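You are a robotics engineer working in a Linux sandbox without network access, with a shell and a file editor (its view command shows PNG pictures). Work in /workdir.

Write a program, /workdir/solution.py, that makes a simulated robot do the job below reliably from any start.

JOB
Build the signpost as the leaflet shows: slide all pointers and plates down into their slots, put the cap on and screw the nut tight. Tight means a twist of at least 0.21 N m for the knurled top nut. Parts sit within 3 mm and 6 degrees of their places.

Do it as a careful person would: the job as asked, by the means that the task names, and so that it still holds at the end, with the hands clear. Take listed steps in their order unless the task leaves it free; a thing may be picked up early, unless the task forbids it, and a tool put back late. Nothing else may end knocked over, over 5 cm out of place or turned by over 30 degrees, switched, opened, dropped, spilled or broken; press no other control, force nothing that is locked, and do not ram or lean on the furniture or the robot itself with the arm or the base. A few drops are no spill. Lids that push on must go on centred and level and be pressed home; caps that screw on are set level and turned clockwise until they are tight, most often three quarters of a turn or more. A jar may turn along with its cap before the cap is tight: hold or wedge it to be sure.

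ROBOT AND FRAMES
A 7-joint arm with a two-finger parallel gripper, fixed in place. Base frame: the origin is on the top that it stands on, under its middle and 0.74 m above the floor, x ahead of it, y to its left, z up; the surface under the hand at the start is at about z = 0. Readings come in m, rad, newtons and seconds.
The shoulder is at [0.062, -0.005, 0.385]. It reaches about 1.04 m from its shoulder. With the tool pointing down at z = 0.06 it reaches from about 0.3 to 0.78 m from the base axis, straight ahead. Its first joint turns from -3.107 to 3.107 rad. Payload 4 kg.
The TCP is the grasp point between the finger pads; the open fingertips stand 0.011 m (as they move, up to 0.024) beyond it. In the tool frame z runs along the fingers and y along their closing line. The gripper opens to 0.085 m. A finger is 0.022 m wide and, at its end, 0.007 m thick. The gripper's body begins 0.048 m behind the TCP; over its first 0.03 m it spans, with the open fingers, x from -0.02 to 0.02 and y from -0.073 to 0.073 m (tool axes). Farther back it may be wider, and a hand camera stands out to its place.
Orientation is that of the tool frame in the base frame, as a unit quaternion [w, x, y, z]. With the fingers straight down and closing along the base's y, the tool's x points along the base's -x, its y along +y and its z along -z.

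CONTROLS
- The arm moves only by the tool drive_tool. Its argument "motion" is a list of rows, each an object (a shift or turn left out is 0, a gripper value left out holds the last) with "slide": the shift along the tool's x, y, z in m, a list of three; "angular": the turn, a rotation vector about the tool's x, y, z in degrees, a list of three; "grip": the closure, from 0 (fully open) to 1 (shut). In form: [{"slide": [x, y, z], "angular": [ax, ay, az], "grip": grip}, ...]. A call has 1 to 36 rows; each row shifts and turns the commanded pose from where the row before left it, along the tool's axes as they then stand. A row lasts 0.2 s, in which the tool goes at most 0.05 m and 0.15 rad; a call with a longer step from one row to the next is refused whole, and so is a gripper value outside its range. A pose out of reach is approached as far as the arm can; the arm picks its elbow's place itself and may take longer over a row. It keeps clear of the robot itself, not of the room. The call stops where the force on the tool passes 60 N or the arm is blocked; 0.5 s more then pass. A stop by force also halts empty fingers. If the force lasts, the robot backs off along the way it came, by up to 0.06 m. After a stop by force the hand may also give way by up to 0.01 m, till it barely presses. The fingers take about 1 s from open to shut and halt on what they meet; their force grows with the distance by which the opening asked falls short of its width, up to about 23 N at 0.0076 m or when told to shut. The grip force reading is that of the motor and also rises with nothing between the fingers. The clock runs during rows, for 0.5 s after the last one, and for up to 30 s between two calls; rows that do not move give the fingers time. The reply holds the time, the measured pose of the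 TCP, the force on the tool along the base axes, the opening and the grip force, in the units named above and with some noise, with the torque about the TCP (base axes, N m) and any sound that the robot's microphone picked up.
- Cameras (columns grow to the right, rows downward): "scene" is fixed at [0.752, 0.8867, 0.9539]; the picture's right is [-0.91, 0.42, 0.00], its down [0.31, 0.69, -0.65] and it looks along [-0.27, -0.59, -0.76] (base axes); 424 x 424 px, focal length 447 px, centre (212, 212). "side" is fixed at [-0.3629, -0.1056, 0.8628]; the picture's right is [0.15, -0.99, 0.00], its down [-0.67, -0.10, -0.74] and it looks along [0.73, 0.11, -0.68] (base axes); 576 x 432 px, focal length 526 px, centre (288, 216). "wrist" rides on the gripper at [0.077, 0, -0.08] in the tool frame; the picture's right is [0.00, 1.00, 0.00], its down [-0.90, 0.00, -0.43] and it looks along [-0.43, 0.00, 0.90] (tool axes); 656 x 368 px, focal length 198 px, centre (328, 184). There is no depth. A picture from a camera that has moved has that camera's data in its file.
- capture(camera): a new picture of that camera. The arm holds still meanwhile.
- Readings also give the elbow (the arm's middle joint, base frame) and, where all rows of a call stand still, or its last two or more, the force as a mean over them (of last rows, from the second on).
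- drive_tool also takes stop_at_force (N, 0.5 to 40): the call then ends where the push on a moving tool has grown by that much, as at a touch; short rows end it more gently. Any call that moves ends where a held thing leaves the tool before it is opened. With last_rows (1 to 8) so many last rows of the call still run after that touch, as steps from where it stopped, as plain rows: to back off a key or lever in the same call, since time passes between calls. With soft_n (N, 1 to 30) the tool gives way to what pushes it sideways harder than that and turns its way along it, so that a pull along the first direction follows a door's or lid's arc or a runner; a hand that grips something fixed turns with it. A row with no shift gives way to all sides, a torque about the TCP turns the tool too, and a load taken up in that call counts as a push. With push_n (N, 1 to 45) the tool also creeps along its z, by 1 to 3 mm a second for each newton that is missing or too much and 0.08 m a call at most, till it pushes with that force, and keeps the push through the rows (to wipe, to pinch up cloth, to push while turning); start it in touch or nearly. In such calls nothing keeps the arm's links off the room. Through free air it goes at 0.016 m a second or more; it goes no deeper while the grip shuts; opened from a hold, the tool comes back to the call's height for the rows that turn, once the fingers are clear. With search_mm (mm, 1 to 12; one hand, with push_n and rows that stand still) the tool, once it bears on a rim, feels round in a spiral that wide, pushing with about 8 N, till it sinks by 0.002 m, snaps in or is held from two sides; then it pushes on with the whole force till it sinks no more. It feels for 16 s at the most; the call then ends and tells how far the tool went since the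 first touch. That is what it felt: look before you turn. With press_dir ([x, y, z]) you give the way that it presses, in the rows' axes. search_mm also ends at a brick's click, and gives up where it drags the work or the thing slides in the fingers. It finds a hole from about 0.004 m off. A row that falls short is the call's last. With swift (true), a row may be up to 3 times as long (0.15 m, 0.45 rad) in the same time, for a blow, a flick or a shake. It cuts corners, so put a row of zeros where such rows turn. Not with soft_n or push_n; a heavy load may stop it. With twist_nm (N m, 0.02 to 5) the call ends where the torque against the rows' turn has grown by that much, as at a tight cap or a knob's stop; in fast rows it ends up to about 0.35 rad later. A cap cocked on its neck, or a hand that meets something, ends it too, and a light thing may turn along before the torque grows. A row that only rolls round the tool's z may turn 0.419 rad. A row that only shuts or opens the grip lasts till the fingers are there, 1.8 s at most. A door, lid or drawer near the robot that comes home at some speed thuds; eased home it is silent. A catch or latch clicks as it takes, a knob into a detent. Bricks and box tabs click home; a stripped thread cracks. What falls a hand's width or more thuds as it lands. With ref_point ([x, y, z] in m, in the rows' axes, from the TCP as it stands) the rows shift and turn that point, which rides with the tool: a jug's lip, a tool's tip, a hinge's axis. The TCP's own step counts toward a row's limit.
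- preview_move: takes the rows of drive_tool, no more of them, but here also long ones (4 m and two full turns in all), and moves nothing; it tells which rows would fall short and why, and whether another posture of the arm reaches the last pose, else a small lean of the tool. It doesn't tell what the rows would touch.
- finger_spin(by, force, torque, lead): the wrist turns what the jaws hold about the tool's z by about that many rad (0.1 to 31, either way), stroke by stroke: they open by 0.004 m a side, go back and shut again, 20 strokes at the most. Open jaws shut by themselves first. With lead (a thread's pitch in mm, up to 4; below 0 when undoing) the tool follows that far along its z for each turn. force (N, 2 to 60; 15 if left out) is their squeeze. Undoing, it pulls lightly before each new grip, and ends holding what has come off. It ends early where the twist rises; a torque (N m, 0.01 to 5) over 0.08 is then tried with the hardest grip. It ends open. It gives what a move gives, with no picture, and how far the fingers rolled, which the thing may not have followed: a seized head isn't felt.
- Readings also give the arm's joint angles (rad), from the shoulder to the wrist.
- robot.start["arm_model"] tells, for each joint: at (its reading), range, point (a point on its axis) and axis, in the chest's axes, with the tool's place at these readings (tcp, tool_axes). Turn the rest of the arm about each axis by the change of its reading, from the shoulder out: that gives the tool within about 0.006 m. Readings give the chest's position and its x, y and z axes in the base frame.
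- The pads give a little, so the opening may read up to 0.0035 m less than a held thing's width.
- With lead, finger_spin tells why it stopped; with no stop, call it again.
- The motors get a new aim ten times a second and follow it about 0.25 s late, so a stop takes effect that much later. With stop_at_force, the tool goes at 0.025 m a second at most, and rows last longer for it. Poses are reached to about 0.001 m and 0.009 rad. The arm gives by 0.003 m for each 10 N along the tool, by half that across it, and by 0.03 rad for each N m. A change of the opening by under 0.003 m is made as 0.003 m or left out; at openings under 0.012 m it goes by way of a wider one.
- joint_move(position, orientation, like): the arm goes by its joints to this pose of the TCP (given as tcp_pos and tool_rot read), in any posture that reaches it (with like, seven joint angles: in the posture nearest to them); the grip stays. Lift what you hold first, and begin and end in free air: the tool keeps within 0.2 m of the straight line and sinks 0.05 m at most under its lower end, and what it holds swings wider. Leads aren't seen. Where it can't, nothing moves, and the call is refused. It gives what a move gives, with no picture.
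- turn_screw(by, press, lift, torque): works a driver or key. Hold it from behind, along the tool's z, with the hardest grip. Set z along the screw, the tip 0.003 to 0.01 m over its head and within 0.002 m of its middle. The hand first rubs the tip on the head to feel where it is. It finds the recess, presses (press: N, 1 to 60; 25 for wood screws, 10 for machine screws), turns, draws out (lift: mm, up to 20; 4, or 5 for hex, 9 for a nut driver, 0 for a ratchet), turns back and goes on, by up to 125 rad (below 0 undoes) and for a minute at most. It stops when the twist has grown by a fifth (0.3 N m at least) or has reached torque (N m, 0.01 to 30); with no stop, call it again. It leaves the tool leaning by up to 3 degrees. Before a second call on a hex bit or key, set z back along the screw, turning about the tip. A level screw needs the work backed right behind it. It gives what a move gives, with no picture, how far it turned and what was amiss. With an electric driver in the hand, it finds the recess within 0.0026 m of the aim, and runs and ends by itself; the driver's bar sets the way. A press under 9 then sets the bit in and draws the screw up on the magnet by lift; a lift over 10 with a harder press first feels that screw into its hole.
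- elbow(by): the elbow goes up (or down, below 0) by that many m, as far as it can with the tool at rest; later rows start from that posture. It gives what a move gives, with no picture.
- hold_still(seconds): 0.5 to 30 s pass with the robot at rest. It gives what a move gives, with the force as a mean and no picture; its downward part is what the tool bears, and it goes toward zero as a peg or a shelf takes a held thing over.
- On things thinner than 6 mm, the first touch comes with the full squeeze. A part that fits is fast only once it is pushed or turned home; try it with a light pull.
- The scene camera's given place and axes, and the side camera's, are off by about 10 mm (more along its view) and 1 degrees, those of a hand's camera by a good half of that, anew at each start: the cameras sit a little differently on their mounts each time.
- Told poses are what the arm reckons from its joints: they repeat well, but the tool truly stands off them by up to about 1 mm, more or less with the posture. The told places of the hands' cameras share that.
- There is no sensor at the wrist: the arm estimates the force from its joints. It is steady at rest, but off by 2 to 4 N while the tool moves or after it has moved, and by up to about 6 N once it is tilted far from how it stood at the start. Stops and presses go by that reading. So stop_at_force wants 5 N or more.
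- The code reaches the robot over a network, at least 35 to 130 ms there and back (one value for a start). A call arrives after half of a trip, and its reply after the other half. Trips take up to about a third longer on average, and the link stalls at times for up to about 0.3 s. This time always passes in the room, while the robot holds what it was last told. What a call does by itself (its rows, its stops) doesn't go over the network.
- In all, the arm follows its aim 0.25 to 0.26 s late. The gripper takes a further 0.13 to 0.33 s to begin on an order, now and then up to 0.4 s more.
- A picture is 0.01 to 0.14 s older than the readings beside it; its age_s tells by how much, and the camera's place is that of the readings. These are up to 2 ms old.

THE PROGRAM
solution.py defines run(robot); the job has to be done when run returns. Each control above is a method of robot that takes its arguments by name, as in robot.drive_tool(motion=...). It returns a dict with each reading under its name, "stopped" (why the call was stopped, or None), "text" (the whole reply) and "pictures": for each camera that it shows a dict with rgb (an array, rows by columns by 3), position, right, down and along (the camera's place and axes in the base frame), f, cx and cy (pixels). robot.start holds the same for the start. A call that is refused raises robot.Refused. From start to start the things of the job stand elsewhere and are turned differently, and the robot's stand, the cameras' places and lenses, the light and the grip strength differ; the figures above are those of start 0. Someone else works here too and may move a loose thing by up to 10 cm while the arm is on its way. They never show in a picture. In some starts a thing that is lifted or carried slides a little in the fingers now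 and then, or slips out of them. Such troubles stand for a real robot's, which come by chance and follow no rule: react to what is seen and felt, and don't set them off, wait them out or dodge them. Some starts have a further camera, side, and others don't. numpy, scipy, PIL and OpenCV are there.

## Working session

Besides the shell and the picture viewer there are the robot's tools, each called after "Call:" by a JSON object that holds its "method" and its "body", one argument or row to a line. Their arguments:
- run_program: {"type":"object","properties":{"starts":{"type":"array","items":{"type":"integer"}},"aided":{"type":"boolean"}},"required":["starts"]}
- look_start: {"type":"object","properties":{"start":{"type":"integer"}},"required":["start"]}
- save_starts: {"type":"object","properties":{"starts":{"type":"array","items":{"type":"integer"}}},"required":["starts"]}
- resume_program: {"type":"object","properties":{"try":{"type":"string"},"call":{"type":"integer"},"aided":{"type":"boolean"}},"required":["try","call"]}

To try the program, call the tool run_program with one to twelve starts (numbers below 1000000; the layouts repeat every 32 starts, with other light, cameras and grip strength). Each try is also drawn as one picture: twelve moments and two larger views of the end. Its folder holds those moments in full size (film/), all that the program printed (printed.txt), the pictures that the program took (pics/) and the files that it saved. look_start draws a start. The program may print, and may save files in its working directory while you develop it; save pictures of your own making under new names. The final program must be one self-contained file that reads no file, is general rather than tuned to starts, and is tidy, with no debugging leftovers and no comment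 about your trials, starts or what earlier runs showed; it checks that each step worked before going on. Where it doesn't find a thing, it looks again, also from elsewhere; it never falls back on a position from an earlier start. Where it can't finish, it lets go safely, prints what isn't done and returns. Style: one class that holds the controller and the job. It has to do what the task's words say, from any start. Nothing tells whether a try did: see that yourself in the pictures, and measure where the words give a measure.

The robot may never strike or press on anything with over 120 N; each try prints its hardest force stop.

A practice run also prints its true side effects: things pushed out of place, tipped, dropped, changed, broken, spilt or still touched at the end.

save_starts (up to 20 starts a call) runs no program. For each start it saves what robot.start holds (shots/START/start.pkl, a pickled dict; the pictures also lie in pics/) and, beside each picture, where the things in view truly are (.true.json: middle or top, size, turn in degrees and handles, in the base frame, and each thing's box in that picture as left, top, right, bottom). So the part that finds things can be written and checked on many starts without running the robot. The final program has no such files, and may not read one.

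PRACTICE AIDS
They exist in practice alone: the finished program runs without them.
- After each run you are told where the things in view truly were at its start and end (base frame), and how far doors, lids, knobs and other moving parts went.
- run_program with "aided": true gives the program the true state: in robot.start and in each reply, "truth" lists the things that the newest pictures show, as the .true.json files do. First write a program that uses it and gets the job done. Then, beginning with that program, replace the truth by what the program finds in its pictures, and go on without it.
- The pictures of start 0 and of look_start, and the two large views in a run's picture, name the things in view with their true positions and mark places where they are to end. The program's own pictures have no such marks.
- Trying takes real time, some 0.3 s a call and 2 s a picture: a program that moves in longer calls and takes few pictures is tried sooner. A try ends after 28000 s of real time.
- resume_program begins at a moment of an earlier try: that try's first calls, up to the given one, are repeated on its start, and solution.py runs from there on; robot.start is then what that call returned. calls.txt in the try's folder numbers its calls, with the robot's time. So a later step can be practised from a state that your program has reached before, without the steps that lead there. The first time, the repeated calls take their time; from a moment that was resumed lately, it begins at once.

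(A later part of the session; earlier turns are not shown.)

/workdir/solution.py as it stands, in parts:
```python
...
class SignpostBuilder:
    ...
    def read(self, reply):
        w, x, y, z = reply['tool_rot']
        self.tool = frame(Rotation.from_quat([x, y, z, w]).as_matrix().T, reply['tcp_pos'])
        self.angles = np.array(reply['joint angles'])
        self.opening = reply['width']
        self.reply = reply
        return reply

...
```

```bash
cd /workdir && ls && ls src && wc -l src/*.py && cat mk.sh && cat dev/full.py | head -80
```

```text
__pycache__
dev
mk.sh
nt.sh
pics
runs
sb.sh
shots
solution.py
src
src_022
src_023
src_029
src_030
src_030pre
src_033
src_034
src_052
src_056
start0
tmp
tools.py
v.png
a_geom.py
b_things.py
c_vision.py
d_arm.py
e_ctrl.py
f_look.py
g_job.py
   141 src/a_geom.py
   284 src/b_things.py
   524 src/c_vision.py
   135 src/d_arm.py
   264 src/e_ctrl.py
   266 src/f_look.py
   481 src/g_job.py
  2095 total
#!/bin/sh
cd /workdir; cat src/*.py dev/debug.py dev/trace.py "$@" > solution.py; python -m py_compile solution.py
def run(robot):
    b=SignpostBuilder(Spy(robot))
    try: b.work()
    except Exception: note(traceback.format_exc())
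    finally: finish(b)
```

```bash
cd /workdir && cp -r src src_058 2>/dev/null; cat src/*.py > solution.py && python -c "import ast;ast.parse(open('solution.py').read())" && awk 'length>120' solution.py | wc -l; cat src/a_geom.py src/b_things.py
```

```text
0
"""Build the signpost of the leaflet: six pointers, two plates, the cap and the nut.

The hand's camera finds the post and the parts by their colours and edges. Each part is measured from close by,
grasped, measured again between the fingers, felt into its place and then checked there. A part that lies badly is
set down and grasped anew, and one that is in the way is moved first. After a setback the step starts over.
"""
from collections import namedtuple
from contextlib import suppress
from itertools import product
from types import SimpleNamespace

import cv2
import numpy as np
from scipy.spatial import ConvexHull
from scipy.spatial.transform import Rotation

# ---------------------------------------------------------------- poses (4 x 4 matrices)

UP = np.array([0.0, 0.0, 1.0])


def shift(x=0.0, y=0.0, z=0.0):
    pose = np.eye(4)
    pose[:3, 3] = x, y, z
    return pose


def spin(vector):
    """The turn by a rotation vector (rad)."""
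    pose = np.eye(4)
    pose[:3, :3] = cv2.Rodrigues(np.asarray(vector, float))[0]
    return pose


def turn(axis, degrees):
    return spin(np.radians(degrees) * np.eye(3)['xyz'.index(axis)])


def nudge(step):
    """The pose of a small step: three shifts, then a rotation vector."""
    return shift(*step[:3]) @ spin(step[3:6])


def nudges(steps):
    poses = np.tile(np.eye(4), (len(steps), 1, 1))
    poses[:, :3, 3], poses[:, :3, :3] = steps[:, :3], Rotation.from_rotvec(steps[:, 3:]).as_matrix()
    return poses


def step_of(pose):
    return np.r_[pose[:3, 3], Rotation.from_matrix(pose[:3, :3]).as_rotvec()]


def inverse(pose):
    return np.linalg.inv(pose)


def apply(pose, points):
    return np.asarray(points, float) @ pose[:3, :3].T + pose[:3, 3]


def apply_each(poses, points):
    return points @ poses[:, :3, :3].transpose(0, 2, 1) + poses[:, None, :3, 3]


def unit(vectors):
    return vectors / np.maximum(np.linalg.norm(vectors, axis=-1, keepdims=True), 1e-12)


def frame(axes, place):
    """The pose with these three (rounded) axes at this place."""
    u, _, vt = np.linalg.svd(np.array(axes, float).T)
    pose = shift(*place)
    pose[:3, :3] = u @ vt
    return pose


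def heading(pose):
    """Where the pose's x axis points, in degrees about the vertical."""
    return np.degrees(np.arctan2(pose[1, 0], pose[0, 0]))


# ---------------------------------------------------------------- shapes (unions of convex pieces)

def prism(outline, axis, low, high):
    """An outline drawn out along an axis (0, 1, 2); all in mm. Gives its corners and edges in m."""
    rings = [np.insert(np.array(outline, float), axis, level, axis=1) / 1000 for level in (low, high)]
    edges = [(a, b) for ring in rings for a, b in zip(ring, np.roll(ring, -1, axis=0))]
    return np.vstack(rings), edges + list(zip(*rings))


def block(x0, x1, y0, y1, z0, z1):
    return prism([(x0, y0), (x1, y0), (x1, y1), (x0, y1)], 2, z0, z1)


def circle(radius, sides):
    angles = np.arange(sides) * 2 * np.pi / sides
    return radius * np.c_[np.cos(angles), np.sin(angles)]


def lathe(profile, sides=16):
    """A convex body turned about z, from (radius, z) pairs in mm."""
    return np.vstack([np.insert(circle(radius, sides), 2, z, axis=1) for radius, z in profile]) / 1000, []


def edge_points(edges, spacing, most):
    """Points along edges, with the edges' directions."""
    points, along = [np.empty((0, 3))], [np.empty((0, 3))]
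    for a, b in edges:
        count = int(np.clip(np.linalg.norm(b - a) / spacing, 1, most))
        points.append(a + np.outer((np.arange(count) + 1) / (count + 1), b - a))
        along.append(np.tile(unit(b - a), (count, 1)))
    return np.vstack(points), np.vstack(along)


def lattice(xs, ys, zs):
    return np.array([(x, y, z) for x in xs for y in ys for z in zs]) / 1000


def solid(*pieces, core=None, edges=None, spacing=0.003, most=14):
    """A shape: the corners and faces of its pieces, points on those edges that can show, and points inside."""
    hulls = [np.unique(ConvexHull(corners).equations.round(7), axis=0) for corners, _ in pieces]
    size = max(map(len, hulls))
    faces = np.array([np.vstack([h, np.tile(h[0], (size - len(h), 1))]) for h in hulls])
    points, along = edge_points(edges or [e for _, own in pieces for e in own], spacing, most)
    if edges is None:
        free = ((points @ faces[..., :3].transpose(0, 2, 1) + faces[:, None, :, 3]).max(2) < 1e-5).sum(0) < 2
        points, along = points[free], along[free]
    return SimpleNamespace(corners=[c for c, _ in pieces], faces=faces, points=points, along=along, core=core)


def blocked(shape, pose, eye, points, reach):
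    """Which sight lines from the eye to the points meet the shape, within that share of their length."""
    local = inverse(pose)
    eye = apply(local, eye)
    rate = (apply(local, points) - eye) @ shape.faces[..., :3].transpose(0, 2, 1)
    height = (shape.faces[..., :3] @ eye + shape.faces[..., 3])[:, None, :]
    at = -height / np.where(np.abs(rate) < 1e-12, 1e-12, rate)
    enter = np.where(rate <= -1e-12, at, 0).max(2)
    leave = np.where(rate > -1e-12, at, np.inf).min(2)
    return ((enter < leave) & (enter < reach)).any(0)


# ---------------------------------------------------------------- the things (sizes in mm)
# Post: z up from the table, x to its right, y to its back. Pointer and plate: the origin is the
# middle of the T's back, x leads away from the post, z is up. Cap and nut: z up from the underside.

POST_TOP = 0.227
STUD_TOP = 0.247
SLOT_AT = 0.0116                # from the post's axis to the back of a T that sits in the middle of its slot
SLOT_FLOOR = 0.050
SLOT_TURN = {'right': 0, 'left': 180, 'front': -90}


def post_shape():
    slotted = [(19, -19), (19, -2.55), (15.9, -2.55), (15.9, -7.5), (11.05, -7.5), (11.05, 7.5),
               (15.9, 7.5), (15.9, 2.55), (19, 2.55), (19, 19)]
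    lines = [(slotted, degrees, POST_TOP) for degrees in SLOT_TURN.values()]
    lines += [([(19, -19), (19, 19)], 90, POST_TOP)]
    lines += [([(48, -48), (48, 48)], degrees, 0.004) for degrees in (0, 90, 180, 270)]
    edges = []
    for line, degrees, level in lines:
        corners = apply(turn('z', degrees), [(x / 1000, y / 1000, level) for x, y in line])
        edges += list(zip(corners, corners[1:]))
    return solid(block(-19, 19, -19, 19, 0, POST_TOP * 1000), block(-26, 26, -26, 26, 0, 35),
                 lathe([(4.5, POST_TOP * 1000), (4.5, STUD_TOP * 1000)], 8), edges=edges, spacing=0.002)


POST = post_shape()
POINTER_PIECES = (block(0, 3.7, -6.85, 6.85, -27.5, 27.5),
                  prism([(3.7, -27.5), (180, -27.5), (205, 0), (180, 27.5), (3.7, 27.5)], 1, -2, 2))
POINTER = solid(*POINTER_PIECES, core=np.vstack([lattice(range(6, 176, 13), [0], (-22, -14, 14, 22)),
                                                 lattice(range(6, 200, 9), [0], [0])]))
PLATE_PIECES = (block(0, 3.7, -6.85, 6.85, -41.2, 41.2), block(3.7, 8, -2, 2, -41.2, 41.2),
                block(8, 11, -32, 32, -41.2, 41.2))
PLATE = solid(*PLATE_PIECES, core=lattice([9.5], (-28, -20, 0, 20, 28), (-16, -3, 10, 23, 33, 39)))
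FINE = {'pointer': solid(*POINTER_PIECES, core=np.vstack([POINTER.core, lattice([2], (-5, 5), range(-24, 25, 6))]),
                         spacing=0.001, most=30),
        'plate': solid(*PLATE_PIECES, core=PLATE.core, spacing=0.001, most=20)}
CAP = solid(block(-22.5, 22.5, -22.5, 22.5, 0, 16), core=lattice((-18, -8, 8, 18), (-18, -8, 8, 18), (3, 13)),
            spacing=0.0015)
CAP_MARKS = solid(block(-22.5, 22.5, -22.5, 22.5, 10, 16),      # its recess and its hole, which tell its sides apart
                  *[block(x - 1.5, x + 1.5, -22.5, 22.5, 0, 10) for x in (-21, 21)],
                  *[block(-22.5, 22.5, y - 1.5, y + 1.5, 0, 10) for y in (-21, 21)], spacing=0.0015,
                  edges=block(-19.45, 19.45, -19.45, 19.45, 0, 9.95)[1][:8] + prism(circle(5, 24), 2, 9.95, 16)[1][:48])
NUT = solid(lathe([(14.55, 0), (14.55, 18), (13.5, 20), (10.6, 22), (3, 25)], 32),
            core=lattice((-9, 0, 9), (-9, 0, 9), (8, 18)))
RACK = solid(block(-95, 95, -72, 72, 0, 12),
             *[block(x - 8, x + 8, y + side - 3.5, y + side + 3.5, 12, 28)
               for x in (-55, 55) for y in (-54, 0, 54) for side in (-6.3, 6.3)],
             core=lattice(range(-87, 88, 29), range(-65, 66, 26), [12]), spacing=0.008)
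STAND = solid(block(-78, 78, -28, 28, 0, 10), block(-78, 78, -15, -7, 10, 26), block(-78, 78, 7, 15, 10, 26),
              core=lattice(range(-72, 73, 18), (-23, -11, 11, 23), [10]))
LEAFLET = solid(prism([(-96, 0), (96, 0), (40, 265)], 0, -210, 210),
                core=np.vstack([lattice(range(-195, 196, 39), [z / 2 - 94], [z]) for z in (8, 70, 130, 200, 250)]))


def rest(middle, pose, give, headings=(0, 180)):
    """A way to lie on the table: the pose with the thing's middle over the origin, how much that may vary
    (up in mm, then about the table's x and y in degrees), and the headings to try it in."""
    return SimpleNamespace(pose=pose @ shift(*-np.array(middle) / 1000), middle=np.array(middle) / 1000,
                           sigma=np.r_[give[0] / 1000, np.radians(give[1:])], headings=headings)


# Per kind: its shape, its length and width from above (m), the heights where it shows, and its ways to lie.
Kind = namedtuple('Kind', 'shape size levels rests')
STANDING = [rest((0, 0, 0), np.eye(4), (0.1, 0.1, 0.1), (-3, 3))]
KINDS = {
    'pointer': Kind(POINTER, (0.2, 0.025), (0.012, 0.03, 0.048),
                    [rest((102, 0, 0), shift(z=0.033), (7, 1.5, 4)),
                     rest((102, 0, 0), shift(z=0.01) @ turn('x', 90), (7, 10, 5))]),
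    'plate': Kind(PLATE, (0.06, 0.02), (0.01, 0.04, 0.06, 0.08),
                  [rest((5.5, 0, 0), shift(z=0.049) @ turn('z', 90), (4, 2, 1)),
                   rest((5.5, 0, 0), shift(z=0.008) @ turn('y', -90), (4, 8, 8), range(0, 180, 30))]),
    'cap': Kind(CAP, (0.04, 0.04), (0.008, 0.016),
                [rest((0, 0, 8), shift(z=0.009), (3, 2, 2), (0, 30, 60)),
                 rest((0, 0, 8), shift(z=0.023) @ turn('x', 90), (3, 2, 2), range(0, 180, 30))]),
    'nut': Kind(NUT, (0.025, 0.025), (0.012,),
                [rest((0, 0, 12), shift(z=0.013), (3, 0.1, 0.1), [0]),
                 rest((0, 0, 12), shift(z=0.015) @ turn('x', 90), (3, 0.1, 0.1), range(0, 360, 45)),
                 rest((0, 0, 12), shift(z=0.013) @ turn('x', 180), (3, 0.1, 0.1), [0])]),
    'rack': Kind(RACK, (0.19, 0.144), (0.012,), STANDING),
    'stand': Kind(STAND, (0.156, 0.056), (0.01, 0.02), STANDING),
    'leaflet': Kind(LEAFLET, (0.42, 0.17), (0.06, 0.12), STANDING)}
# Poses, from a part's own, in which it looks much the same: a pointer's two ends, a plate's two sides.
ALIKE = {'pointer': [shift(0.102 + x) @ turn('z', end) @ shift(-0.102)
                     for end in (0, 180) for x in (-0.024, -0.012, 0, 0.012, 0.024)],
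         'plate': [np.eye(4)] + [shift(x) @ turn('z', 180) @ shift(-x) for x in (0.0055, 0.0095)]}
COLOUR_OF = {'snowflake plate': 'orange', 'house name plate': 'white', 'post cap': 'black', 'knurled top nut': 'yellow',
             'leaflet': 'white', 'first rack': 'walnut', 'second rack': 'walnut', 'plate stand': 'walnut'}
BENCH = np.array([0.65, 0.44])  # half the table's size; the post stands in its middle
ROBOT = solid(block(-105, 120, -145, 225, 60, 103), block(-85, -15, 145, 215, 0, 900), block(5, 115, -55, 55, 0, 440),
              lathe([(110, 0), (110, 60)]))
POST_FOOT = solid(block(-50, 50, -50, 50, 0, 8))
BENCH_TOP = solid(block(-650, 650, -440, 440, -1, 0))
ROLLING_SPACE = solid(block(-650, 650, -440, 460, -1, 25))      # the nut may roll right up to the wall


def kind_of(name):
    return name.split()[-1]


def shape_of(name):
    return KINDS[kind_of(name)].shape


def rest_of(name):
    """The thing's usual way to lie."""
    return KINDS[kind_of(name)].rests[0]


def colour_of(name):
    return COLOUR_OF.get(name, name.split()[0])


def turned_over(name, pose):
    middle = rest_of(name).middle
    return pose @ shift(*middle) @ turn('x', 180) @ shift(*-middle)


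def middle_of(name, pose):
    return apply(pose, rest_of(name).middle)


# ---------------------------------------------------------------- the hand (tool frame)

def fingertip(opening):
    """How far the fingertips stand beyond the TCP."""
    return 0.024 - 0.057 + np.sqrt(0.057 ** 2 - (opening / 2 - 0.006) ** 2)


def hand_balls(opening):
    """The hand as balls (x, y, z, radius); the first PAD_BALLS of them are the finger pads."""
    gap, tip, share = opening / 2, fingertip(opening), opening / 0.085
    pads = [(x, gap + r, tip - back, r) for x in (-0.008, 0, 0.008)
            for back, r in ((0.0035, 0.0035), (0.011, 0.006), (0.02, 0.006), (0.03, 0.006))]
    root, knee = np.array([gap + 0.008, tip - 0.044]), np.array([gap + 0.023, tip - 0.049])
    outer, inner = np.array([0.054 + 0.008 * share, -0.065 - 0.023 * share]), np.array([0.013, -0.078])
    links = [(x, *(a + (b - a) * s), 0.009) for a, b in ((knee, outer), (root, inner))
             for s in np.linspace(0, 1, 5) for x in (-0.009, 0.009)]
    side = np.array(pads + links + [(0, 0.02, -0.069, 0.021), (0, 0.024, -0.087, 0.02), (0.058, 0.028, -0.149, 0.022)])
    both = np.stack([side, side * [1, -1, 1, 1]], 1).reshape(-1, 4)
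    return np.vstack([both, [(0, 0, -0.068, 0.021), (0, 0, -0.115, 0.041), (0, 0, -0.15, 0.042),
                             (-0.04, 0, -0.097, 0.02), (0.078, 0, -0.097, 0.02), (0.052, 0, -0.111, 0.011),
                             (0.058, 0, -0.149, 0.022)]])


PAD_BALLS = 24


def finger_outlines(opening):
    """Convex point sets that cover the fingers and the palm, as the hand's camera sees them."""
    gap, tip = opening / 2, fingertip(opening)
    pad = [(x, y, z) for x in (-0.012, 0.012) for y in (gap - 0.001, gap + 0.014) for z in (tip + 0.001, tip - 0.04)]
    links = [(x, y, z) for x in (-0.02, 0.02) for y, z in ((gap - 0.001, tip - 0.039), (gap + 0.033, tip - 0.04),
                                                         (0.075, -0.08), (0, -0.08))]
    palm = [(x, y, z) for x in (-0.022, 0.022) for y in (0, 0.03) for z in (-0.046, -0.08)]
    return [np.array(part) * [1, side, 1] for part in (pad, links, palm) for side in (1, -1)]


def ball_grid(xs, ys, zs, radius):
    return np.insert(lattice(xs, ys, zs), 3, radius / 1000, axis=1)


# Boxes (mm) that hold each kind of thing, and balls that stand for it while it is carried.
BULK = {'post': [((-19, -19, 0), (19, 19, 227)), ((-4, -4, 227), (4, 4, 247)), ((-48, -48, 0), (48, 48, 12)),
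                 ((-27, -27, 0), (27, 27, 36))],
        'pointer': [((0, -7, -27.5), (4, 7, 27.5)), ((4, -2, -27.5), (190, 2, 27.5)), ((190, -2, -15), (205, 2, 15))],
        'plate': [((0, -7, -41.2), (8, 7, 41.2)), ((8, -32, -41.2), (11, 32, 41.2))],
        'cap': [((-22.5, -22.5, 0), (22.5, 22.5, 16))],
        'nut': [((-14, -14, 0), (14, 14, 25))],
        'rack': [((-95, -72, 0), (95, 72, 12))] + [((x - 9, y - 10, 12), (x + 9, y + 10, 28))
                                                   for x in (-55, 55) for y in (-54, 0, 54)],
        'stand': [((-78, -28, 0), (78, 28, 10)), ((-78, -15, 10), (78, 15, 26))],
        'leaflet': [((-220, z / 2 - 106, z), (220, 100, z + 68)) for z in (0, 68, 136, 204)]}
BALLS = {'pointer': np.vstack([ball_grid(range(4, 181, 16), [0], (-23.5, 0, 23.5), 4), ball_grid([201], [0], [0], 4)]),
         'plate': ball_grid([7], range(-28, 29, 14), (-37, -12, 12, 37), 4),
         'cap': ball_grid((-15, 0, 15), (-15, 0, 15), [8], 8),
         'nut': ball_grid([0], [0], [13], 13)}


# ---------------------------------------------------------------- the leaflet's steps

WORDS = {'green pointer': 'Village  30 min', 'brown pointer': 'Old Mill  20 min', 'red pointer': 'North Ridge  2 h',
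         'pink pointer': 'Winter Trail  1 h', 'blue pointer': 'High Pass  3 h', 'yellow pointer': 'Lake Valley  45 min'}

STEPS = {'green pointer': ('right', 0), 'brown pointer': ('left', 0), 'red pointer': ('right', 1),
         'pink pointer': ('left', 1), 'blue pointer': ('right', 2), 'yellow pointer': ('left', 2),
         'snowflake plate': ('front', 0), 'house name plate': ('front', 1), 'post cap': None, 'knurled top nut': None}
SURVEY_ORDER = ['leaflet', 'green pointer', 'red pointer', 'pink pointer', 'blue pointer', 'yellow pointer',
                'snowflake plate', 'house name plate', 'plate stand', 'brown pointer', 'post cap', 'knurled top nut',
                'first rack', 'second rack']
UNDERSIDE = {'pointer': -0.0275, 'plate': -0.0412, 'cap': 0, 'nut': 0}
PRESS_AT = {'pointer': lattice((24, 34, 45, 60), [0], [27.5]), 'plate': lattice((9.5, 14), (-28, 28), [41.2]),
            'cap': lattice((-18, 18), (-18, 18), [16])}
CAP_SEAT = 0.217
NUT_SEAT = 0.233
NUT_START = 0.2405              # the nut's underside where its thread first takes
PITCH = 0.00125
TWIST = 0.26                    # N m, with a margin over the 0.21 that count as tight


def seat_of(name):
    """Where a part belongs, in the post's frame."""
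    kind = kind_of(name)
    if STEPS[name] is None:
        return shift(z=CAP_SEAT if kind == 'cap' else NUT_SEAT)
    side, level = STEPS[name]
    return turn('z', SLOT_TURN[side]) @ shift(SLOT_AT, 0, SLOT_FLOOR - (2 * level + 1) * UNDERSIDE[kind])


def rise_of(name):
    """How far above its seat a part first meets the post."""
    top = {'cap': STUD_TOP - 0.010, 'nut': STUD_TOP}.get(kind_of(name), POST_TOP)
    return top - seat_of(name)[2, 3] - UNDERSIDE[kind_of(name)]


# ---------------------------------------------------------------- ways to hold the parts

def holds_of(kind):
    """Per hold: the tool's pose in the part's frame, the width held, the opening beforehand, a cost, how far the
    hand may stay higher for the table's sake, how the shutting fingers tip the part, and whether it suits the post."""
    rows = []

    def add(pose, width, gape, cost, spare=0.0, tip=0, fits=False):
        tipped = shift(z=UNDERSIDE[kind]) @ turn('x', tip) @ shift(z=-UNDERSIDE[kind])
        for flip in (0, 180):
            rows.append((pose @ turn('z', flip), width / 1000, gape / 1000, cost, spare / 1000, tipped,
                         fits and (flip == 0 or kind in ('cap', 'nut'))))

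    def at(x, z, lean):
        return shift(x / 1000, 0, z / 1000) @ turn('y', 180 + lean)

    def low_corner(width, lean):
        return 1000 * fingertip(width / 1000) * np.cos(np.radians(lean)) + 11 * abs(np.sin(np.radians(lean)))

    if kind == 'pointer':                       # by its faces, by the T's sides or by its long edges
        for x, lean in product((32, 42, 55, 72, 90, 125, 160), range(-70, 71, 10)):
            for z in (19, 25):
                add(at(x, z, lean), 4, 26, abs(lean) / 200 + (z - 19) / 15 + max(0, x - 100) / 200, fits=x <= 90)
            if x in (42, 90, 160) and lean > 20:
                add(turn('x', 180) @ at(x, 19, lean), 4, 26, 1)
            for tip in (-36, -26, -14, 14, 26, 36) if x in (32, 90, 160) else ():
                add(at(x, 25, lean), 4, min(20 + 1.8 * abs(tip), 85), 3 + abs(tip) / 10 + (lean / 30) ** 2, tip=tip)
        for lean, deep in product(np.arange(-80, -29, 10), (6, 13)):
            add(at(2, 16, lean) @ shift(z=-deep / 1000), 13.7, 34, 2.5 + deep / 20)
        for side, x, lean, under in product((90, -90), range(35, 176, 20), range(-45, 46, 15), (4, 8)):
            add(turn('x', side) @ at(x, low_corner(55, lean) - under, lean), 55, 70,
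                1 + abs(x - 95) / 60 + abs(lean) / 45 - under / 15, spare=under - 1.5)
    elif kind == 'plate':                       # standing by its sides; lying by its sides or by the T's
        for lean, x, z in product(range(-90, 91, 10), (9.5, 15), (26, 33)):
            add(at(x, z, lean), 64, 76, abs(lean) / 200 + (x - 9.5) / 20 + (z - 26) / 20, fits=-30 < lean < 80)
        for lean, z in product((40, 50, 60, 75, 90), (0, 20)):
            add(at(1.5 + low_corner(64, 90 - lean), z, lean), 64, 76, 1, spare=3, fits=lean < 70 and z > 0)
            add(at(7 - low_corner(14, 90 - lean), z, -lean), 14, 36, 1, spare=1)
            add(turn('x', 180) @ at(1.5 + low_corner(64, 90 - lean), z, lean), 64, 76, 1, spare=3)
    else:                                       # from above, whichever way up; steep leans for the far parts
        width, height, sides = (45, 0.016, (0, 90)) if kind == 'cap' else (30, 0.025, range(0, 180, 15))
        slants = [(lean, 3) for lean in range(-30, 31, 15)] + list(product(range(40, 66, 5), (3, 8)))
        for side, (lean, up) in product(sides, slants + [(-lean, up) for lean, up in slants[5:]]):
            x = (7 if kind == 'cap' else 20 - (up - 3)) * np.sin(np.radians(lean))
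            pose, cost = turn('z', side) @ at(x, low_corner(width, lean) + up, lean), abs(lean) / 45 + (up - 3) / 10
            add(pose, width, width + 17, cost, fits=up == 3 and (kind == 'cap' or lean == 0))
            add(shift(z=height) @ turn('x', 180) @ shift(z=0.002 * (kind == 'nut')) @ pose, width, width + 17, cost)
        for side in range(0, 360, 15) if kind == 'nut' else ():         # on its side, by its rim or by its ends
            up = shift(z=0.0125) @ turn('z', side) @ turn('y', 90)
            add(up @ at(3.5, low_corner(30, 0) - 9, 0), 30, 47, 1)
            add(up @ turn('z', 90) @ at(0, low_corner(25, 0) - 6, 0), 25, 42, 1.5)
    return Holds(*map(np.array, zip(*rows)))


Holds = namedtuple('Holds', 'grip width gape cost spare tipped fits')
HOLDS = {kind: holds_of(kind) for kind in UNDERSIDE}

# What may become of a held part: it stays as it was grasped, it slides, or it pivots too. Each case has the spread of
# its step in the tool frame, and says how much better the pictures must match it to be believed.
SLIPS = [(np.array([x, 0.0005, z, 0.005, pivot, 0.005]), doubt)
         for x, z, pivot, doubt in ((0.001, 0.001, 0.014, 0), (0.004, 0.015, 0.02, 0.04), (0.005, 0.012, 0.2, 0.08))]

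# How a part can be set down on its own, and what that costs.
STANCES = {'pointer': [(shift(-0.1, 0, 0.0275), 0), (turn('y', -90), 2.5)]
           + [(shift(-0.1, 0, 0.007) @ turn('x', side), 6) for side in (90, -90)],
           'plate': [(shift(z=0.0412) @ turn('y', 1.5), 0), (turn('y', -90), 6)],
           **{kind: [(np.eye(4), 0)] + [(shift(z=half) @ turn(axis, side), 6) for axis in 'xy' for side in (90, -90)]
              for kind, half in (('cap', 0.0225), ('nut', 0.015))}}
```

```bash
cd /workdir && cat src/d_arm.py src/e_ctrl.py
```

```text
# ---------------------------------------------------------------- the arm

def arm_model(start):
    """The joints' axes at the start's readings, in the base frame, and what the closed-form solver needs."""
    told = start['arm_model']
    chest = frame(start['chest axes'], start['chest position'])
    axes = unit(np.array(told['axis']) @ chest[:3, :3].T)
    arm = SimpleNamespace(at=np.array(told['at']), limits=np.array(told['range']), points=apply(chest, told['point']),
                          axes=axes, cross=np.array([np.cross(np.eye(3), a) for a in axes]),
                          tool=chest @ frame(told['tool_axes'], told['tcp']))
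    tool, joints, _ = forward(arm, np.zeros(7))
    arm.shoulder = np.r_[joints[0, 0, :2], joints[0, 1, 2]]
    arm.upper, arm.fore, arm.hand = np.diff(np.r_[joints[0, [1, 3, 5], 2], tool[0, 2, 3]])
    arm.upright = tool[0, :3, :3]
    return arm


def forward(arm, angles):
    """For rows of joint angles: the tool's poses, and the joints' points and axes."""
    change = np.atleast_2d(angles) - arm.at
    moved = np.tile(np.eye(4), (len(change), 1, 1))
    points, axes = np.empty((2, len(change), 7, 3))
    for j, (point, cross) in enumerate(zip(arm.points, arm.cross)):
        points[:, j] = moved[:, :3, :3] @ point + moved[:, :3, 3]
        axes[:, j] = moved[:, :3, :3] @ arm.axes[j]
        angle = change[:, j, None, None]
        moved[:, :3, :3] = moved[:, :3, :3] @ (np.eye(3) + np.sin(angle) * cross + (1 - np.cos(angle)) * cross @ cross)
        moved[:, :3, 3] = points[:, j] - moved[:, :3, :3] @ point
    return moved @ arm.tool, points, axes


def settle(arm, poses, angles, steps=8):
    """The joint angles near the given ones that reach the poses, and by how far they miss."""
    angles = np.atleast_2d(angles).copy()
    for _ in range(steps):
        tool, points, axes = forward(arm, angles)
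        twist = Rotation.from_matrix(poses[..., :3, :3] @ tool[:, :3, :3].transpose(0, 2, 1)).as_rotvec()
        error = np.c_[poses[..., :3, 3] - tool[:, :3, 3], 0.3 * twist]
        rates = np.concatenate([np.cross(axes, tool[:, None, :3, 3] - points), 0.3 * axes], 2)
        pull = np.linalg.solve(rates.transpose(0, 2, 1) @ rates + 1e-4 * np.eye(6), error[..., None])
        angles += np.clip((rates @ pull)[..., 0], -0.3, 0.3)
    return angles, np.linalg.norm(error, axis=1)


def postures(arm, poses, swivel):
    """Closed-form joint angles with the elbow swung out of the vertical by swivel, leaving out the small
    offsets of the links. The wrist always bends the same way. Rows out of reach have a straight elbow."""
    reach = poses[:, :3, 3] - arm.hand * poses[:, :3, 2] - arm.shoulder
    length = np.linalg.norm(reach, axis=1)
    way = unit(reach)
    above = unit(UP - way * way[:, 2:])
    lift = np.arccos(np.clip((arm.upper ** 2 + length ** 2 - arm.fore ** 2) / (2 * arm.upper * length), -1, 1))
    aside = np.cos(swivel) * above + np.sin(swivel) * np.cross(way, above)
    upper = np.cos(lift)[:, None] * way + np.sin(lift)[:, None] * aside
    ahead = np.where((upper[:, :2] * way[:, :2]).sum(1) < 0, -1, 1)
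    first, second = np.arctan2(ahead * upper[:, 1], ahead * upper[:, 0]), ahead * np.arccos(upper[:, 2].clip(-1, 1))
    fore = Rotation.from_euler('ZY', np.c_[first, second]).inv().apply(unit(reach - arm.upper * upper))
    third, fourth = -np.arctan2(fore[:, 1], fore[:, 0]), np.arccos(fore[:, 2].clip(-1, 1))
    elbow = Rotation.from_euler('ZY', np.c_[first, second]) * Rotation.from_euler('ZY', np.c_[-third, fourth])
    wrist = elbow.inv().as_matrix() @ poses[:, :3, :3] @ arm.upright.T
    return np.c_[first, second, third, fourth, -np.arctan2(wrist[:, 1, 2], wrist[:, 0, 2]),
                 np.arccos(wrist[:, 2, 2].clip(-1, 1)), -np.arctan2(wrist[:, 2, 1], -wrist[:, 2, 0])]


def strain(arm, angles):
    """How awkward postures are: 0 well inside the joints' ranges, infinite outside them."""
    room = np.minimum(angles - arm.limits[:, 0] - [0, 0, 0, 0.17, 0, 0, 0], arm.limits[:, 1] - angles)
    return np.where(room.min(-1) > 0.03, (np.maximum(0, 1 - room / 0.4) ** 2).sum(-1), np.inf)


def box(pose, low, high):
    """An obstacle: the box from low to high (mm) in the frame of the pose."""
    low, high = np.array(low) / 1000, np.array(high) / 1000
    return SimpleNamespace(local=inverse(pose @ shift(*(low + high) / 2)), half=(high - low) / 2)


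def gaps(balls, boxes):
    """For rows of balls: each row's least gap to any of the boxes, up to FAR."""
    def distance(points, obstacle):
        out = np.abs(apply(obstacle.local, points)) - obstacle.half
        return np.sqrt((np.maximum(out, 0) ** 2).sum(-1)) + np.minimum(out.max(-1), 0)
    middle = balls[..., :3].mean(1)
    size = (np.linalg.norm(balls[..., :3] - middle[:, None], axis=2) + balls[..., 3]).max(1)
    least = np.full(len(balls), FAR)
    for obstacle in boxes:
        near = distance(middle, obstacle) - size < least
        if near.any():
            least[near] = np.minimum(least[near], (distance(balls[near, :, :3], obstacle) - balls[near, :, 3]).min(1))
    return least


def carried(poses, balls):
    """Balls of the tool frame, placed at each of the poses."""
    centres = apply_each(poses, balls[:, :3])
    return np.concatenate([centres, np.broadcast_to(balls[:, 3:], (*centres.shape[:2], 1))], 2)


def arm_balls(points):
    """The arm as balls, from its joints' points; the first six are the upper arm and the elbow."""
    links = [(1, 3, s, 0.058) for s in (0.2, 0.36, 0.52, 0.68, 0.84)] + [(3, 5, 0, 0.072)]
    links += [(3, 5, s, 0.052) for s in (0.2, 0.4, 0.6, 0.8)] + [(5, 6, 0, 0.057)]
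    links += [(5, 6, s, 0.045) for s in (0.25, 0.5, 0.75)]
    a, b, share, radius = np.array(links).T
    centres = points[:, a.astype(int)] * (1 - share[:, None]) + points[:, b.astype(int)] * share[:, None]
    return np.concatenate([centres, np.broadcast_to(radius[:, None], (*centres.shape[:2], 1))], 2)


FAR = 0.08
ROBOT_STAND = [box(np.eye(4), (-105, -145, 0), (120, 225, 103)), box(np.eye(4), (-85, 145, 0), (-15, 215, 1500))]
ROBOT_COLUMN = box(np.eye(4), (5, -55, 0), (115, 55, 440))
TABLE = box(np.eye(4), (-3000, -3000, -1000), (3000, 3000, 0))


def fixtures(post):
    """The table, the wall behind it with its window frame, and the post."""
    wall = [((-2000, 458, 0), (2000, 1000, 2000)), ((-2000, 430, 280), (2000, 1000, 2000))]
    return [TABLE] + [box(post, *bounds) for bounds in wall + BULK['post']]


def stance_costs(kind):
    """For each stance and hold: what it costs to set the part down so from that hold."""
    holds, costs = HOLDS[kind], []
    for stance, cost in STANCES[kind]:
        gap = np.zeros(len(holds.gape))
        for gape in np.unique(holds.gape):
            rows = holds.gape == gape
            gap[rows] = gaps(carried(stance @ holds.grip[rows], hand_balls(gape)), [TABLE])
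        slant = np.arccos(-(stance @ holds.grip)[:, 2, 2].clip(-1, 1))
        costs.append(np.where((gap > 0.001) & (slant < 1.65), cost + 0.3 * slant, np.inf))
    return np.array(costs)


SETTING_DOWN = {kind: stance_costs(kind) for kind in STANCES}


# ---------------------------------------------------------------- the controller and the job

BACK = 0.05                     # the hand's straight way to a part and away from it
LIFT = 0.045                    # a part's straight way up from the table
HOVER = 0.03                    # and down to the post
ENGAGED = 0.04                  # a T that is this deep in its slot slides on by itself
STRAIGHT_WRIST = 0.2            # rad; with its wrist straighter than this, a pose does not fix the arm's posture
LEVERS = np.array([3, 3, 2, 2, 1.2, 1.2, 0.6])      # about how far each joint moves the hand, in proportion
DOUBTFUL = 0.25                 # a likeness that is worth a closer look
REGRASP = 4                     # what setting a part down to grasp it anew counts among the costs

Setback = RuntimeError          # a step did not work: the job looks again and takes another go at it


class SignpostBuilder:
    """The controller and the job."""

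    def __init__(self, robot):
        self.robot = robot
        self.arm = arm_model(robot.start)
        self.chance = np.random.default_rng(0)
        self.read(robot.start)
        self.aim = self.tool                    # the commanded pose
        self.mount = None                       # the hand camera's pose in the tool frame
        self.post = None
        self.room = [TABLE]                     # what never moves, as boxes
        self.things = {}                        # where the other things were last seen
        self.done = []
        self.on_post = None                     # the part that went to the post and is yet to be checked there
        self.held = None                        # the part in the hand, and its hold
        self.hold = None
        self.grasped = None                     # its pose in the tool frame at the grasp, and as last measured
        self.in_hand = None
        self.goal = self.tool                   # where the arm last set out for
        self.shunned = []                       # the goals after which the present step had a setback

    # ------------------------------------------------------------ moving

    def read(self, reply):
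        w, x, y, z = reply['tool_rot']
        self.tool = frame(Rotation.from_quat([x, y, z, w]).as_matrix().T, reply['tcp_pos'])
        self.angles = np.array(reply['joint angles'])
        self.opening = reply['width']
        self.reply = reply
        return reply

    def drive(self, poses, step=0.02, **options):
        """Go straight from pose to pose. Tells why the arm stopped short, or None."""
        rows, at = [], self.aim
        for goal in poses:
            change = step_of(inverse(at) @ goal)
            count = int(np.ceil(max(np.linalg.norm(change[:3]) / step, np.linalg.norm(change[3:]) / 0.1, 1)))
            rows += [at @ nudge(change * (k + 1) / count) for k in range(count)]
            at = goal
        for first in range(0, len(rows), 36):
            part = rows[first:first + 36]
            steps = [step_of(inverse(a) @ b) for a, b in zip([self.aim] + part, part)]
            motion = [{'slide': s[:3].tolist(), 'angular': np.degrees(s[3:]).tolist()} for s in steps]
            stopped = self.read(self.robot.drive_tool(motion=motion, **options))['stopped']
            if stopped or np.abs(step_of(inverse(part[-1]) @ self.tool) / [1, 1, 1, 8, 8, 8]).max() > 0.006:
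                self.aim = self.tool
                return stopped or 'it fell short'
            self.aim = part[-1]
        return None

    def move(self, *poses, **options):
        """Drive through free air."""
        stopped = self.drive(poses, **options)
        if stopped:
            raise Setback(f'the arm stopped: {stopped}')

    def set_fingers(self, opening):
        self.read(self.robot.drive_tool(motion=[{'grip': float(np.clip(1 - opening / 0.085, 0, 1))}]))

    def obstacles(self, without=(), things=None):
        boxes = list(self.room)
        if self.post is not None and 'leaflet' not in self.things:
            boxes.append(box(self.post, (-650, 100, 0), (650, 440, 275)))
        for name, pose in (self.things if things is None else things).items():
            if name != self.held and name not in without:
                fall = pose[2, 3] - seat_of(name)[2, 3] if name == self.on_post else 0      # it may yet slide down
                boxes += [box(shift(z=-down) @ pose, *bounds) for bounds in BULK[kind_of(name)]
                          for down in np.linspace(0, fall, int(abs(fall) / 0.02 + 1.9))]
        return boxes

    def own_balls(self):
        """The hand and its load as balls in the tool frame."""
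        balls = hand_balls(self.opening)
        return np.vstack([balls, carried(self.in_hand[None], BALLS[kind_of(self.held)])[0]]) if self.held else balls

    def arm_gap(self, angles, boxes, balls):
        """The least gap of the arm's links to the boxes, and of the hand's balls to the arm itself."""
        tool, points, _ = forward(self.arm, angles)
        links, hand = arm_balls(points), carried(tool, balls[::3])
        own = np.linalg.norm(hand[:, :, None, :3] - links[:, None, :9, :3], axis=3)
        own = (own - hand[:, :, None, 3] - links[:, None, :9, 3]).min((1, 2))
        return np.min([gaps(links[:, :10], boxes + ROBOT_STAND), gaps(links[:, 10:], boxes + ROBOT_STAND),
                       gaps(links[:, 6:], [ROBOT_COLUMN]), own], 0)

    @staticmethod
    def hand_gap(poses, boxes, balls):
        return gaps(carried(poses, balls), boxes + ROBOT_STAND + [ROBOT_COLUMN])

    def room_at(self, poses):
        """The gap that the arm, the hand and its load would keep to everything at these poses close by."""
        boxes, balls = self.obstacles(), self.own_balls()
        angles, miss = settle(self.arm, poses, np.tile(self.angles, (len(poses), 1)))
        gap = np.minimum(self.hand_gap(poses, boxes, balls), self.arm_gap(angles, boxes, balls))
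        return np.where((miss < 1e-3) & np.isfinite(strain(self.arm, angles)), gap, -1)

    def posture_costs(self, chains):
        """For chains of tool poses that are driven in one posture: all postures' joint angles, and their costs."""
        angles, costs = [], []
        for swivel in (0, 0.35, -0.35, 0.7, -0.7):
            chain = postures(self.arm, chains.reshape(-1, 4, 4), swivel).reshape(*chains.shape[:2], 7)
            jump = np.abs(np.diff(chain, axis=1, prepend=chain[:, :1])).max((1, 2))
            angles.append(chain)
            costs.append(np.where(jump < 1.2, strain(self.arm, chain).max(1), np.inf)
                         + abs(swivel) + 2 * (chain[..., 5].min(1) < STRAIGHT_WRIST))
        return np.stack(angles, 1), np.stack(costs, 1)

    def reach_costs(self, chains, costs):
        """The costs of the chains with that of their best posture, not yet minding what the arm may meet."""
        costs = np.array(costs, float)
        open_ = np.isfinite(costs)
        if open_.any():
            costs[open_] += self.posture_costs(chains[open_])[1].min(1)
        return costs

    def choose(self, chains, costs, boxes, balls, travel_cost=0.1):
        """The cheapest chain of tool poses that the arm can follow: its index and first joint angles, or None."""
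        indices = np.flatnonzero(np.isfinite(costs))
        if not len(indices):
            return None
        angles, extra = self.posture_costs(chains[indices])
        total = extra + np.asarray(costs)[indices, None] + travel_cost * np.abs(angles[:, :, 0] - self.angles).max(2)
        for goal in self.shunned:
            apart = np.linalg.norm((chains[indices, 0] - goal)[:, :3] * [0.15, 0.15, 0.15, 1], axis=(1, 2))
            total += 2 * ramp(apart, 0.08, 0)[:, None]
        order = np.argsort(total, axis=None)[:min(np.isfinite(total).sum(), 1200)]
        for first in range(0, len(order), 40):
            index, posture = np.unravel_index(order[first:first + 40], total.shape)
            exact, miss = settle(self.arm, np.vstack(chains[indices[index]]), np.vstack(angles[index, posture]))
            fine = (miss < 5e-4) & np.isfinite(strain(self.arm, exact)) & (self.arm_gap(exact, boxes, balls) > 0.008)
            for k in np.flatnonzero(fine.reshape(len(index), -1).all(1)):
                return indices[index[k]], exact[k * chains.shape[1]]
        return None

    def route(self, goal, detour):
        """Joint angles to pass, from where the arm is to the goal, that keep it and its load clear of everything.
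        detour rules out the plain ways."""
        boxes, balls = self.obstacles(), self.own_balls()
        ends = np.array([self.angles, goal])

        def gaps_at(angles):
            tool = forward(self.arm, angles)[0]
            return tool[:, :3, 3], np.c_[self.hand_gap(tool, boxes, balls), self.arm_gap(angles, boxes, balls)]
        end_places, end_gaps = gaps_at(ends)

        def free(a, b):
            count = int(np.abs((b - a) * LEVERS).sum() / 0.08) + 2
            places, found = gaps_at(np.linspace(a, b, count))
            away = np.linalg.norm(places[:, None] - end_places, axis=2, keepdims=True)
            return (found >= np.minimum((end_gaps - 0.003 + 0.1 * away).min(1), 0.025)).all()

        def raised(angles, height):
            pose = forward(self.arm, angles)[0][0]
            outward = np.linalg.norm(pose[:2, 3]) - np.clip(np.linalg.norm(pose[:2, 3]), 0.4, 0.55)
            pose[:3, 3] += height * (UP - 1.5 * outward * unit(pose[:3, 3] * [1, 1, 0]))
            return np.clip(settle(self.arm, pose, angles, 5)[0][0], *(self.arm.limits + [0.05, -0.05]).T)

        if not detour and free(*ends):
            return [goal]
        first, last = ([end] + [r for r in (raised(end, h) for h in (0.06, 0.12, 0.2, 0.3))
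                                if r[5] > STRAIGHT_WRIST and free(end, r)] for end in ends)
        for _, i, j in sorted((i + j, i, j) for i in range(len(first)) for j in range(len(last)))[1:]:
            if not detour and free(first[i], last[j]):
                return [first[i]][:i] + [last[j]][:j] + [goal]
        return self.explore(first, last, free)

    def explore(self, first, last, free):
        """Grow random trees of postures from both ends of a way until they meet. Each begins with an end and the
        postures that are free from it. Gives the corners of the way, at least two, or None."""
        trees = [[[end]] + [[end, angles] for angles in near] for end, *near in (first, last)]

        def nearest(tree, angles):
            return min(tree, key=lambda way: np.linalg.norm((way[-1] - angles) * LEVERS))
        for side in [0, 1] * 400:
            tree = trees[1 - side if self.chance.random() < 0.2 else side]
            target = self.chance.normal(tree[self.chance.integers(len(tree))][-1], self.chance.uniform(0.1, 0.9))
            way = nearest(trees[side], target)
            steps = (way[-1] + share * (target - way[-1]) for share in (1, 0.4, 0.15))
            angles = next((step for step in steps if np.isfinite(strain(self.arm, step)) and step[5] > STRAIGHT_WRIST
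                           and free(way[-1], step)), None)
            if angles is None:
                continue
            trees[side].append(way + [angles])
            other = nearest(trees[1 - side], angles)
            if free(angles, other[-1]):
                way = (way + [angles] + other[::-1])[::1 - 2 * side]
                for k in range(len(way) - 2, 0, -1):
                    if len(way) > 3 and free(way[k - 1], way[k + 1]):
                        del way[k]
                return way[1:]
        return None

    def swing(self, pose, angles):
        """Take the arm by its joints to the pose, in this posture. Tells whether the robot took the order."""
        x, y, z, w = Rotation.from_matrix(pose[:3, :3]).as_quat().tolist()
        try:
            reply = self.robot.joint_move(position=pose[:3, 3].tolist(), orientation=[w, x, y, z], like=angles.tolist())
        except self.robot.Refused:
            return False
        self.read(reply)
        self.aim = self.tool if reply['stopped'] else pose
        if reply['stopped']:
            raise Setback(f'the arm stopped: {reply["stopped"]}')
        return True

    def travel(self, pose, corners):
        """Bring the tool to the pose, by way of these joint angles. Tells whether it got there."""
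        leg = 0.1 if self.held == 'knurled top nut' else 0.9        # slowly with what would roll far if it fell
        for corner in corners:
            count = int(np.abs((corner - self.angles) * [1, 1, 1, 1, 0.7, 0.7, 0.4]).max() / leg) + 1
            for angles in np.linspace(self.angles, corner, count + 1)[1:-1]:
                if abs(angles[5]) > STRAIGHT_WRIST:
                    self.swing(forward(self.arm, angles)[0][0], angles)
            if not self.swing(pose if corner is corners[-1] else forward(self.arm, corner)[0][0], corner):
                return False
        return True

    def get_clear(self):
        """Draw the hand up or back until it is in free air."""
        for _ in range(6):
            ways = np.array([self.aim, shift(z=0.025) @ self.aim, self.aim @ shift(z=-0.025)])
            gap = self.hand_gap(ways, self.obstacles(), self.own_balls())
            if gap[0] > 0.001:
                return
            self.drive([ways[1 + gap[1:].argmax()]], step=0.01, stop_at_force=10)

    def go_to_best(self, chains, costs, travel_cost=0.1):
        """Travel to the start of the cheapest of these chains that the arm can get to and follow. Gives its index."""
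        costs = np.array(costs, float)
        self.get_clear()
        for _ in range(8):
            choice = self.choose(chains, costs, self.obstacles(), self.own_balls(), travel_cost)
            if choice is None:
                break
            index, angles = choice
            self.goal = chains[index, 0]
            for detour in (False, True):
                corners = self.route(angles, detour)
                if corners is None:
                    break
                if self.travel(self.goal, corners):
                    return index
            costs[index] = np.inf
        raise Setback('no clear way for the arm')

    def go_to_free(self, poses, costs):
        clear = self.hand_gap(poses, self.obstacles(), self.own_balls()) > 0.025
        return self.go_to_best(poses[:, None], np.where(clear, costs, np.inf), 0.3)
```

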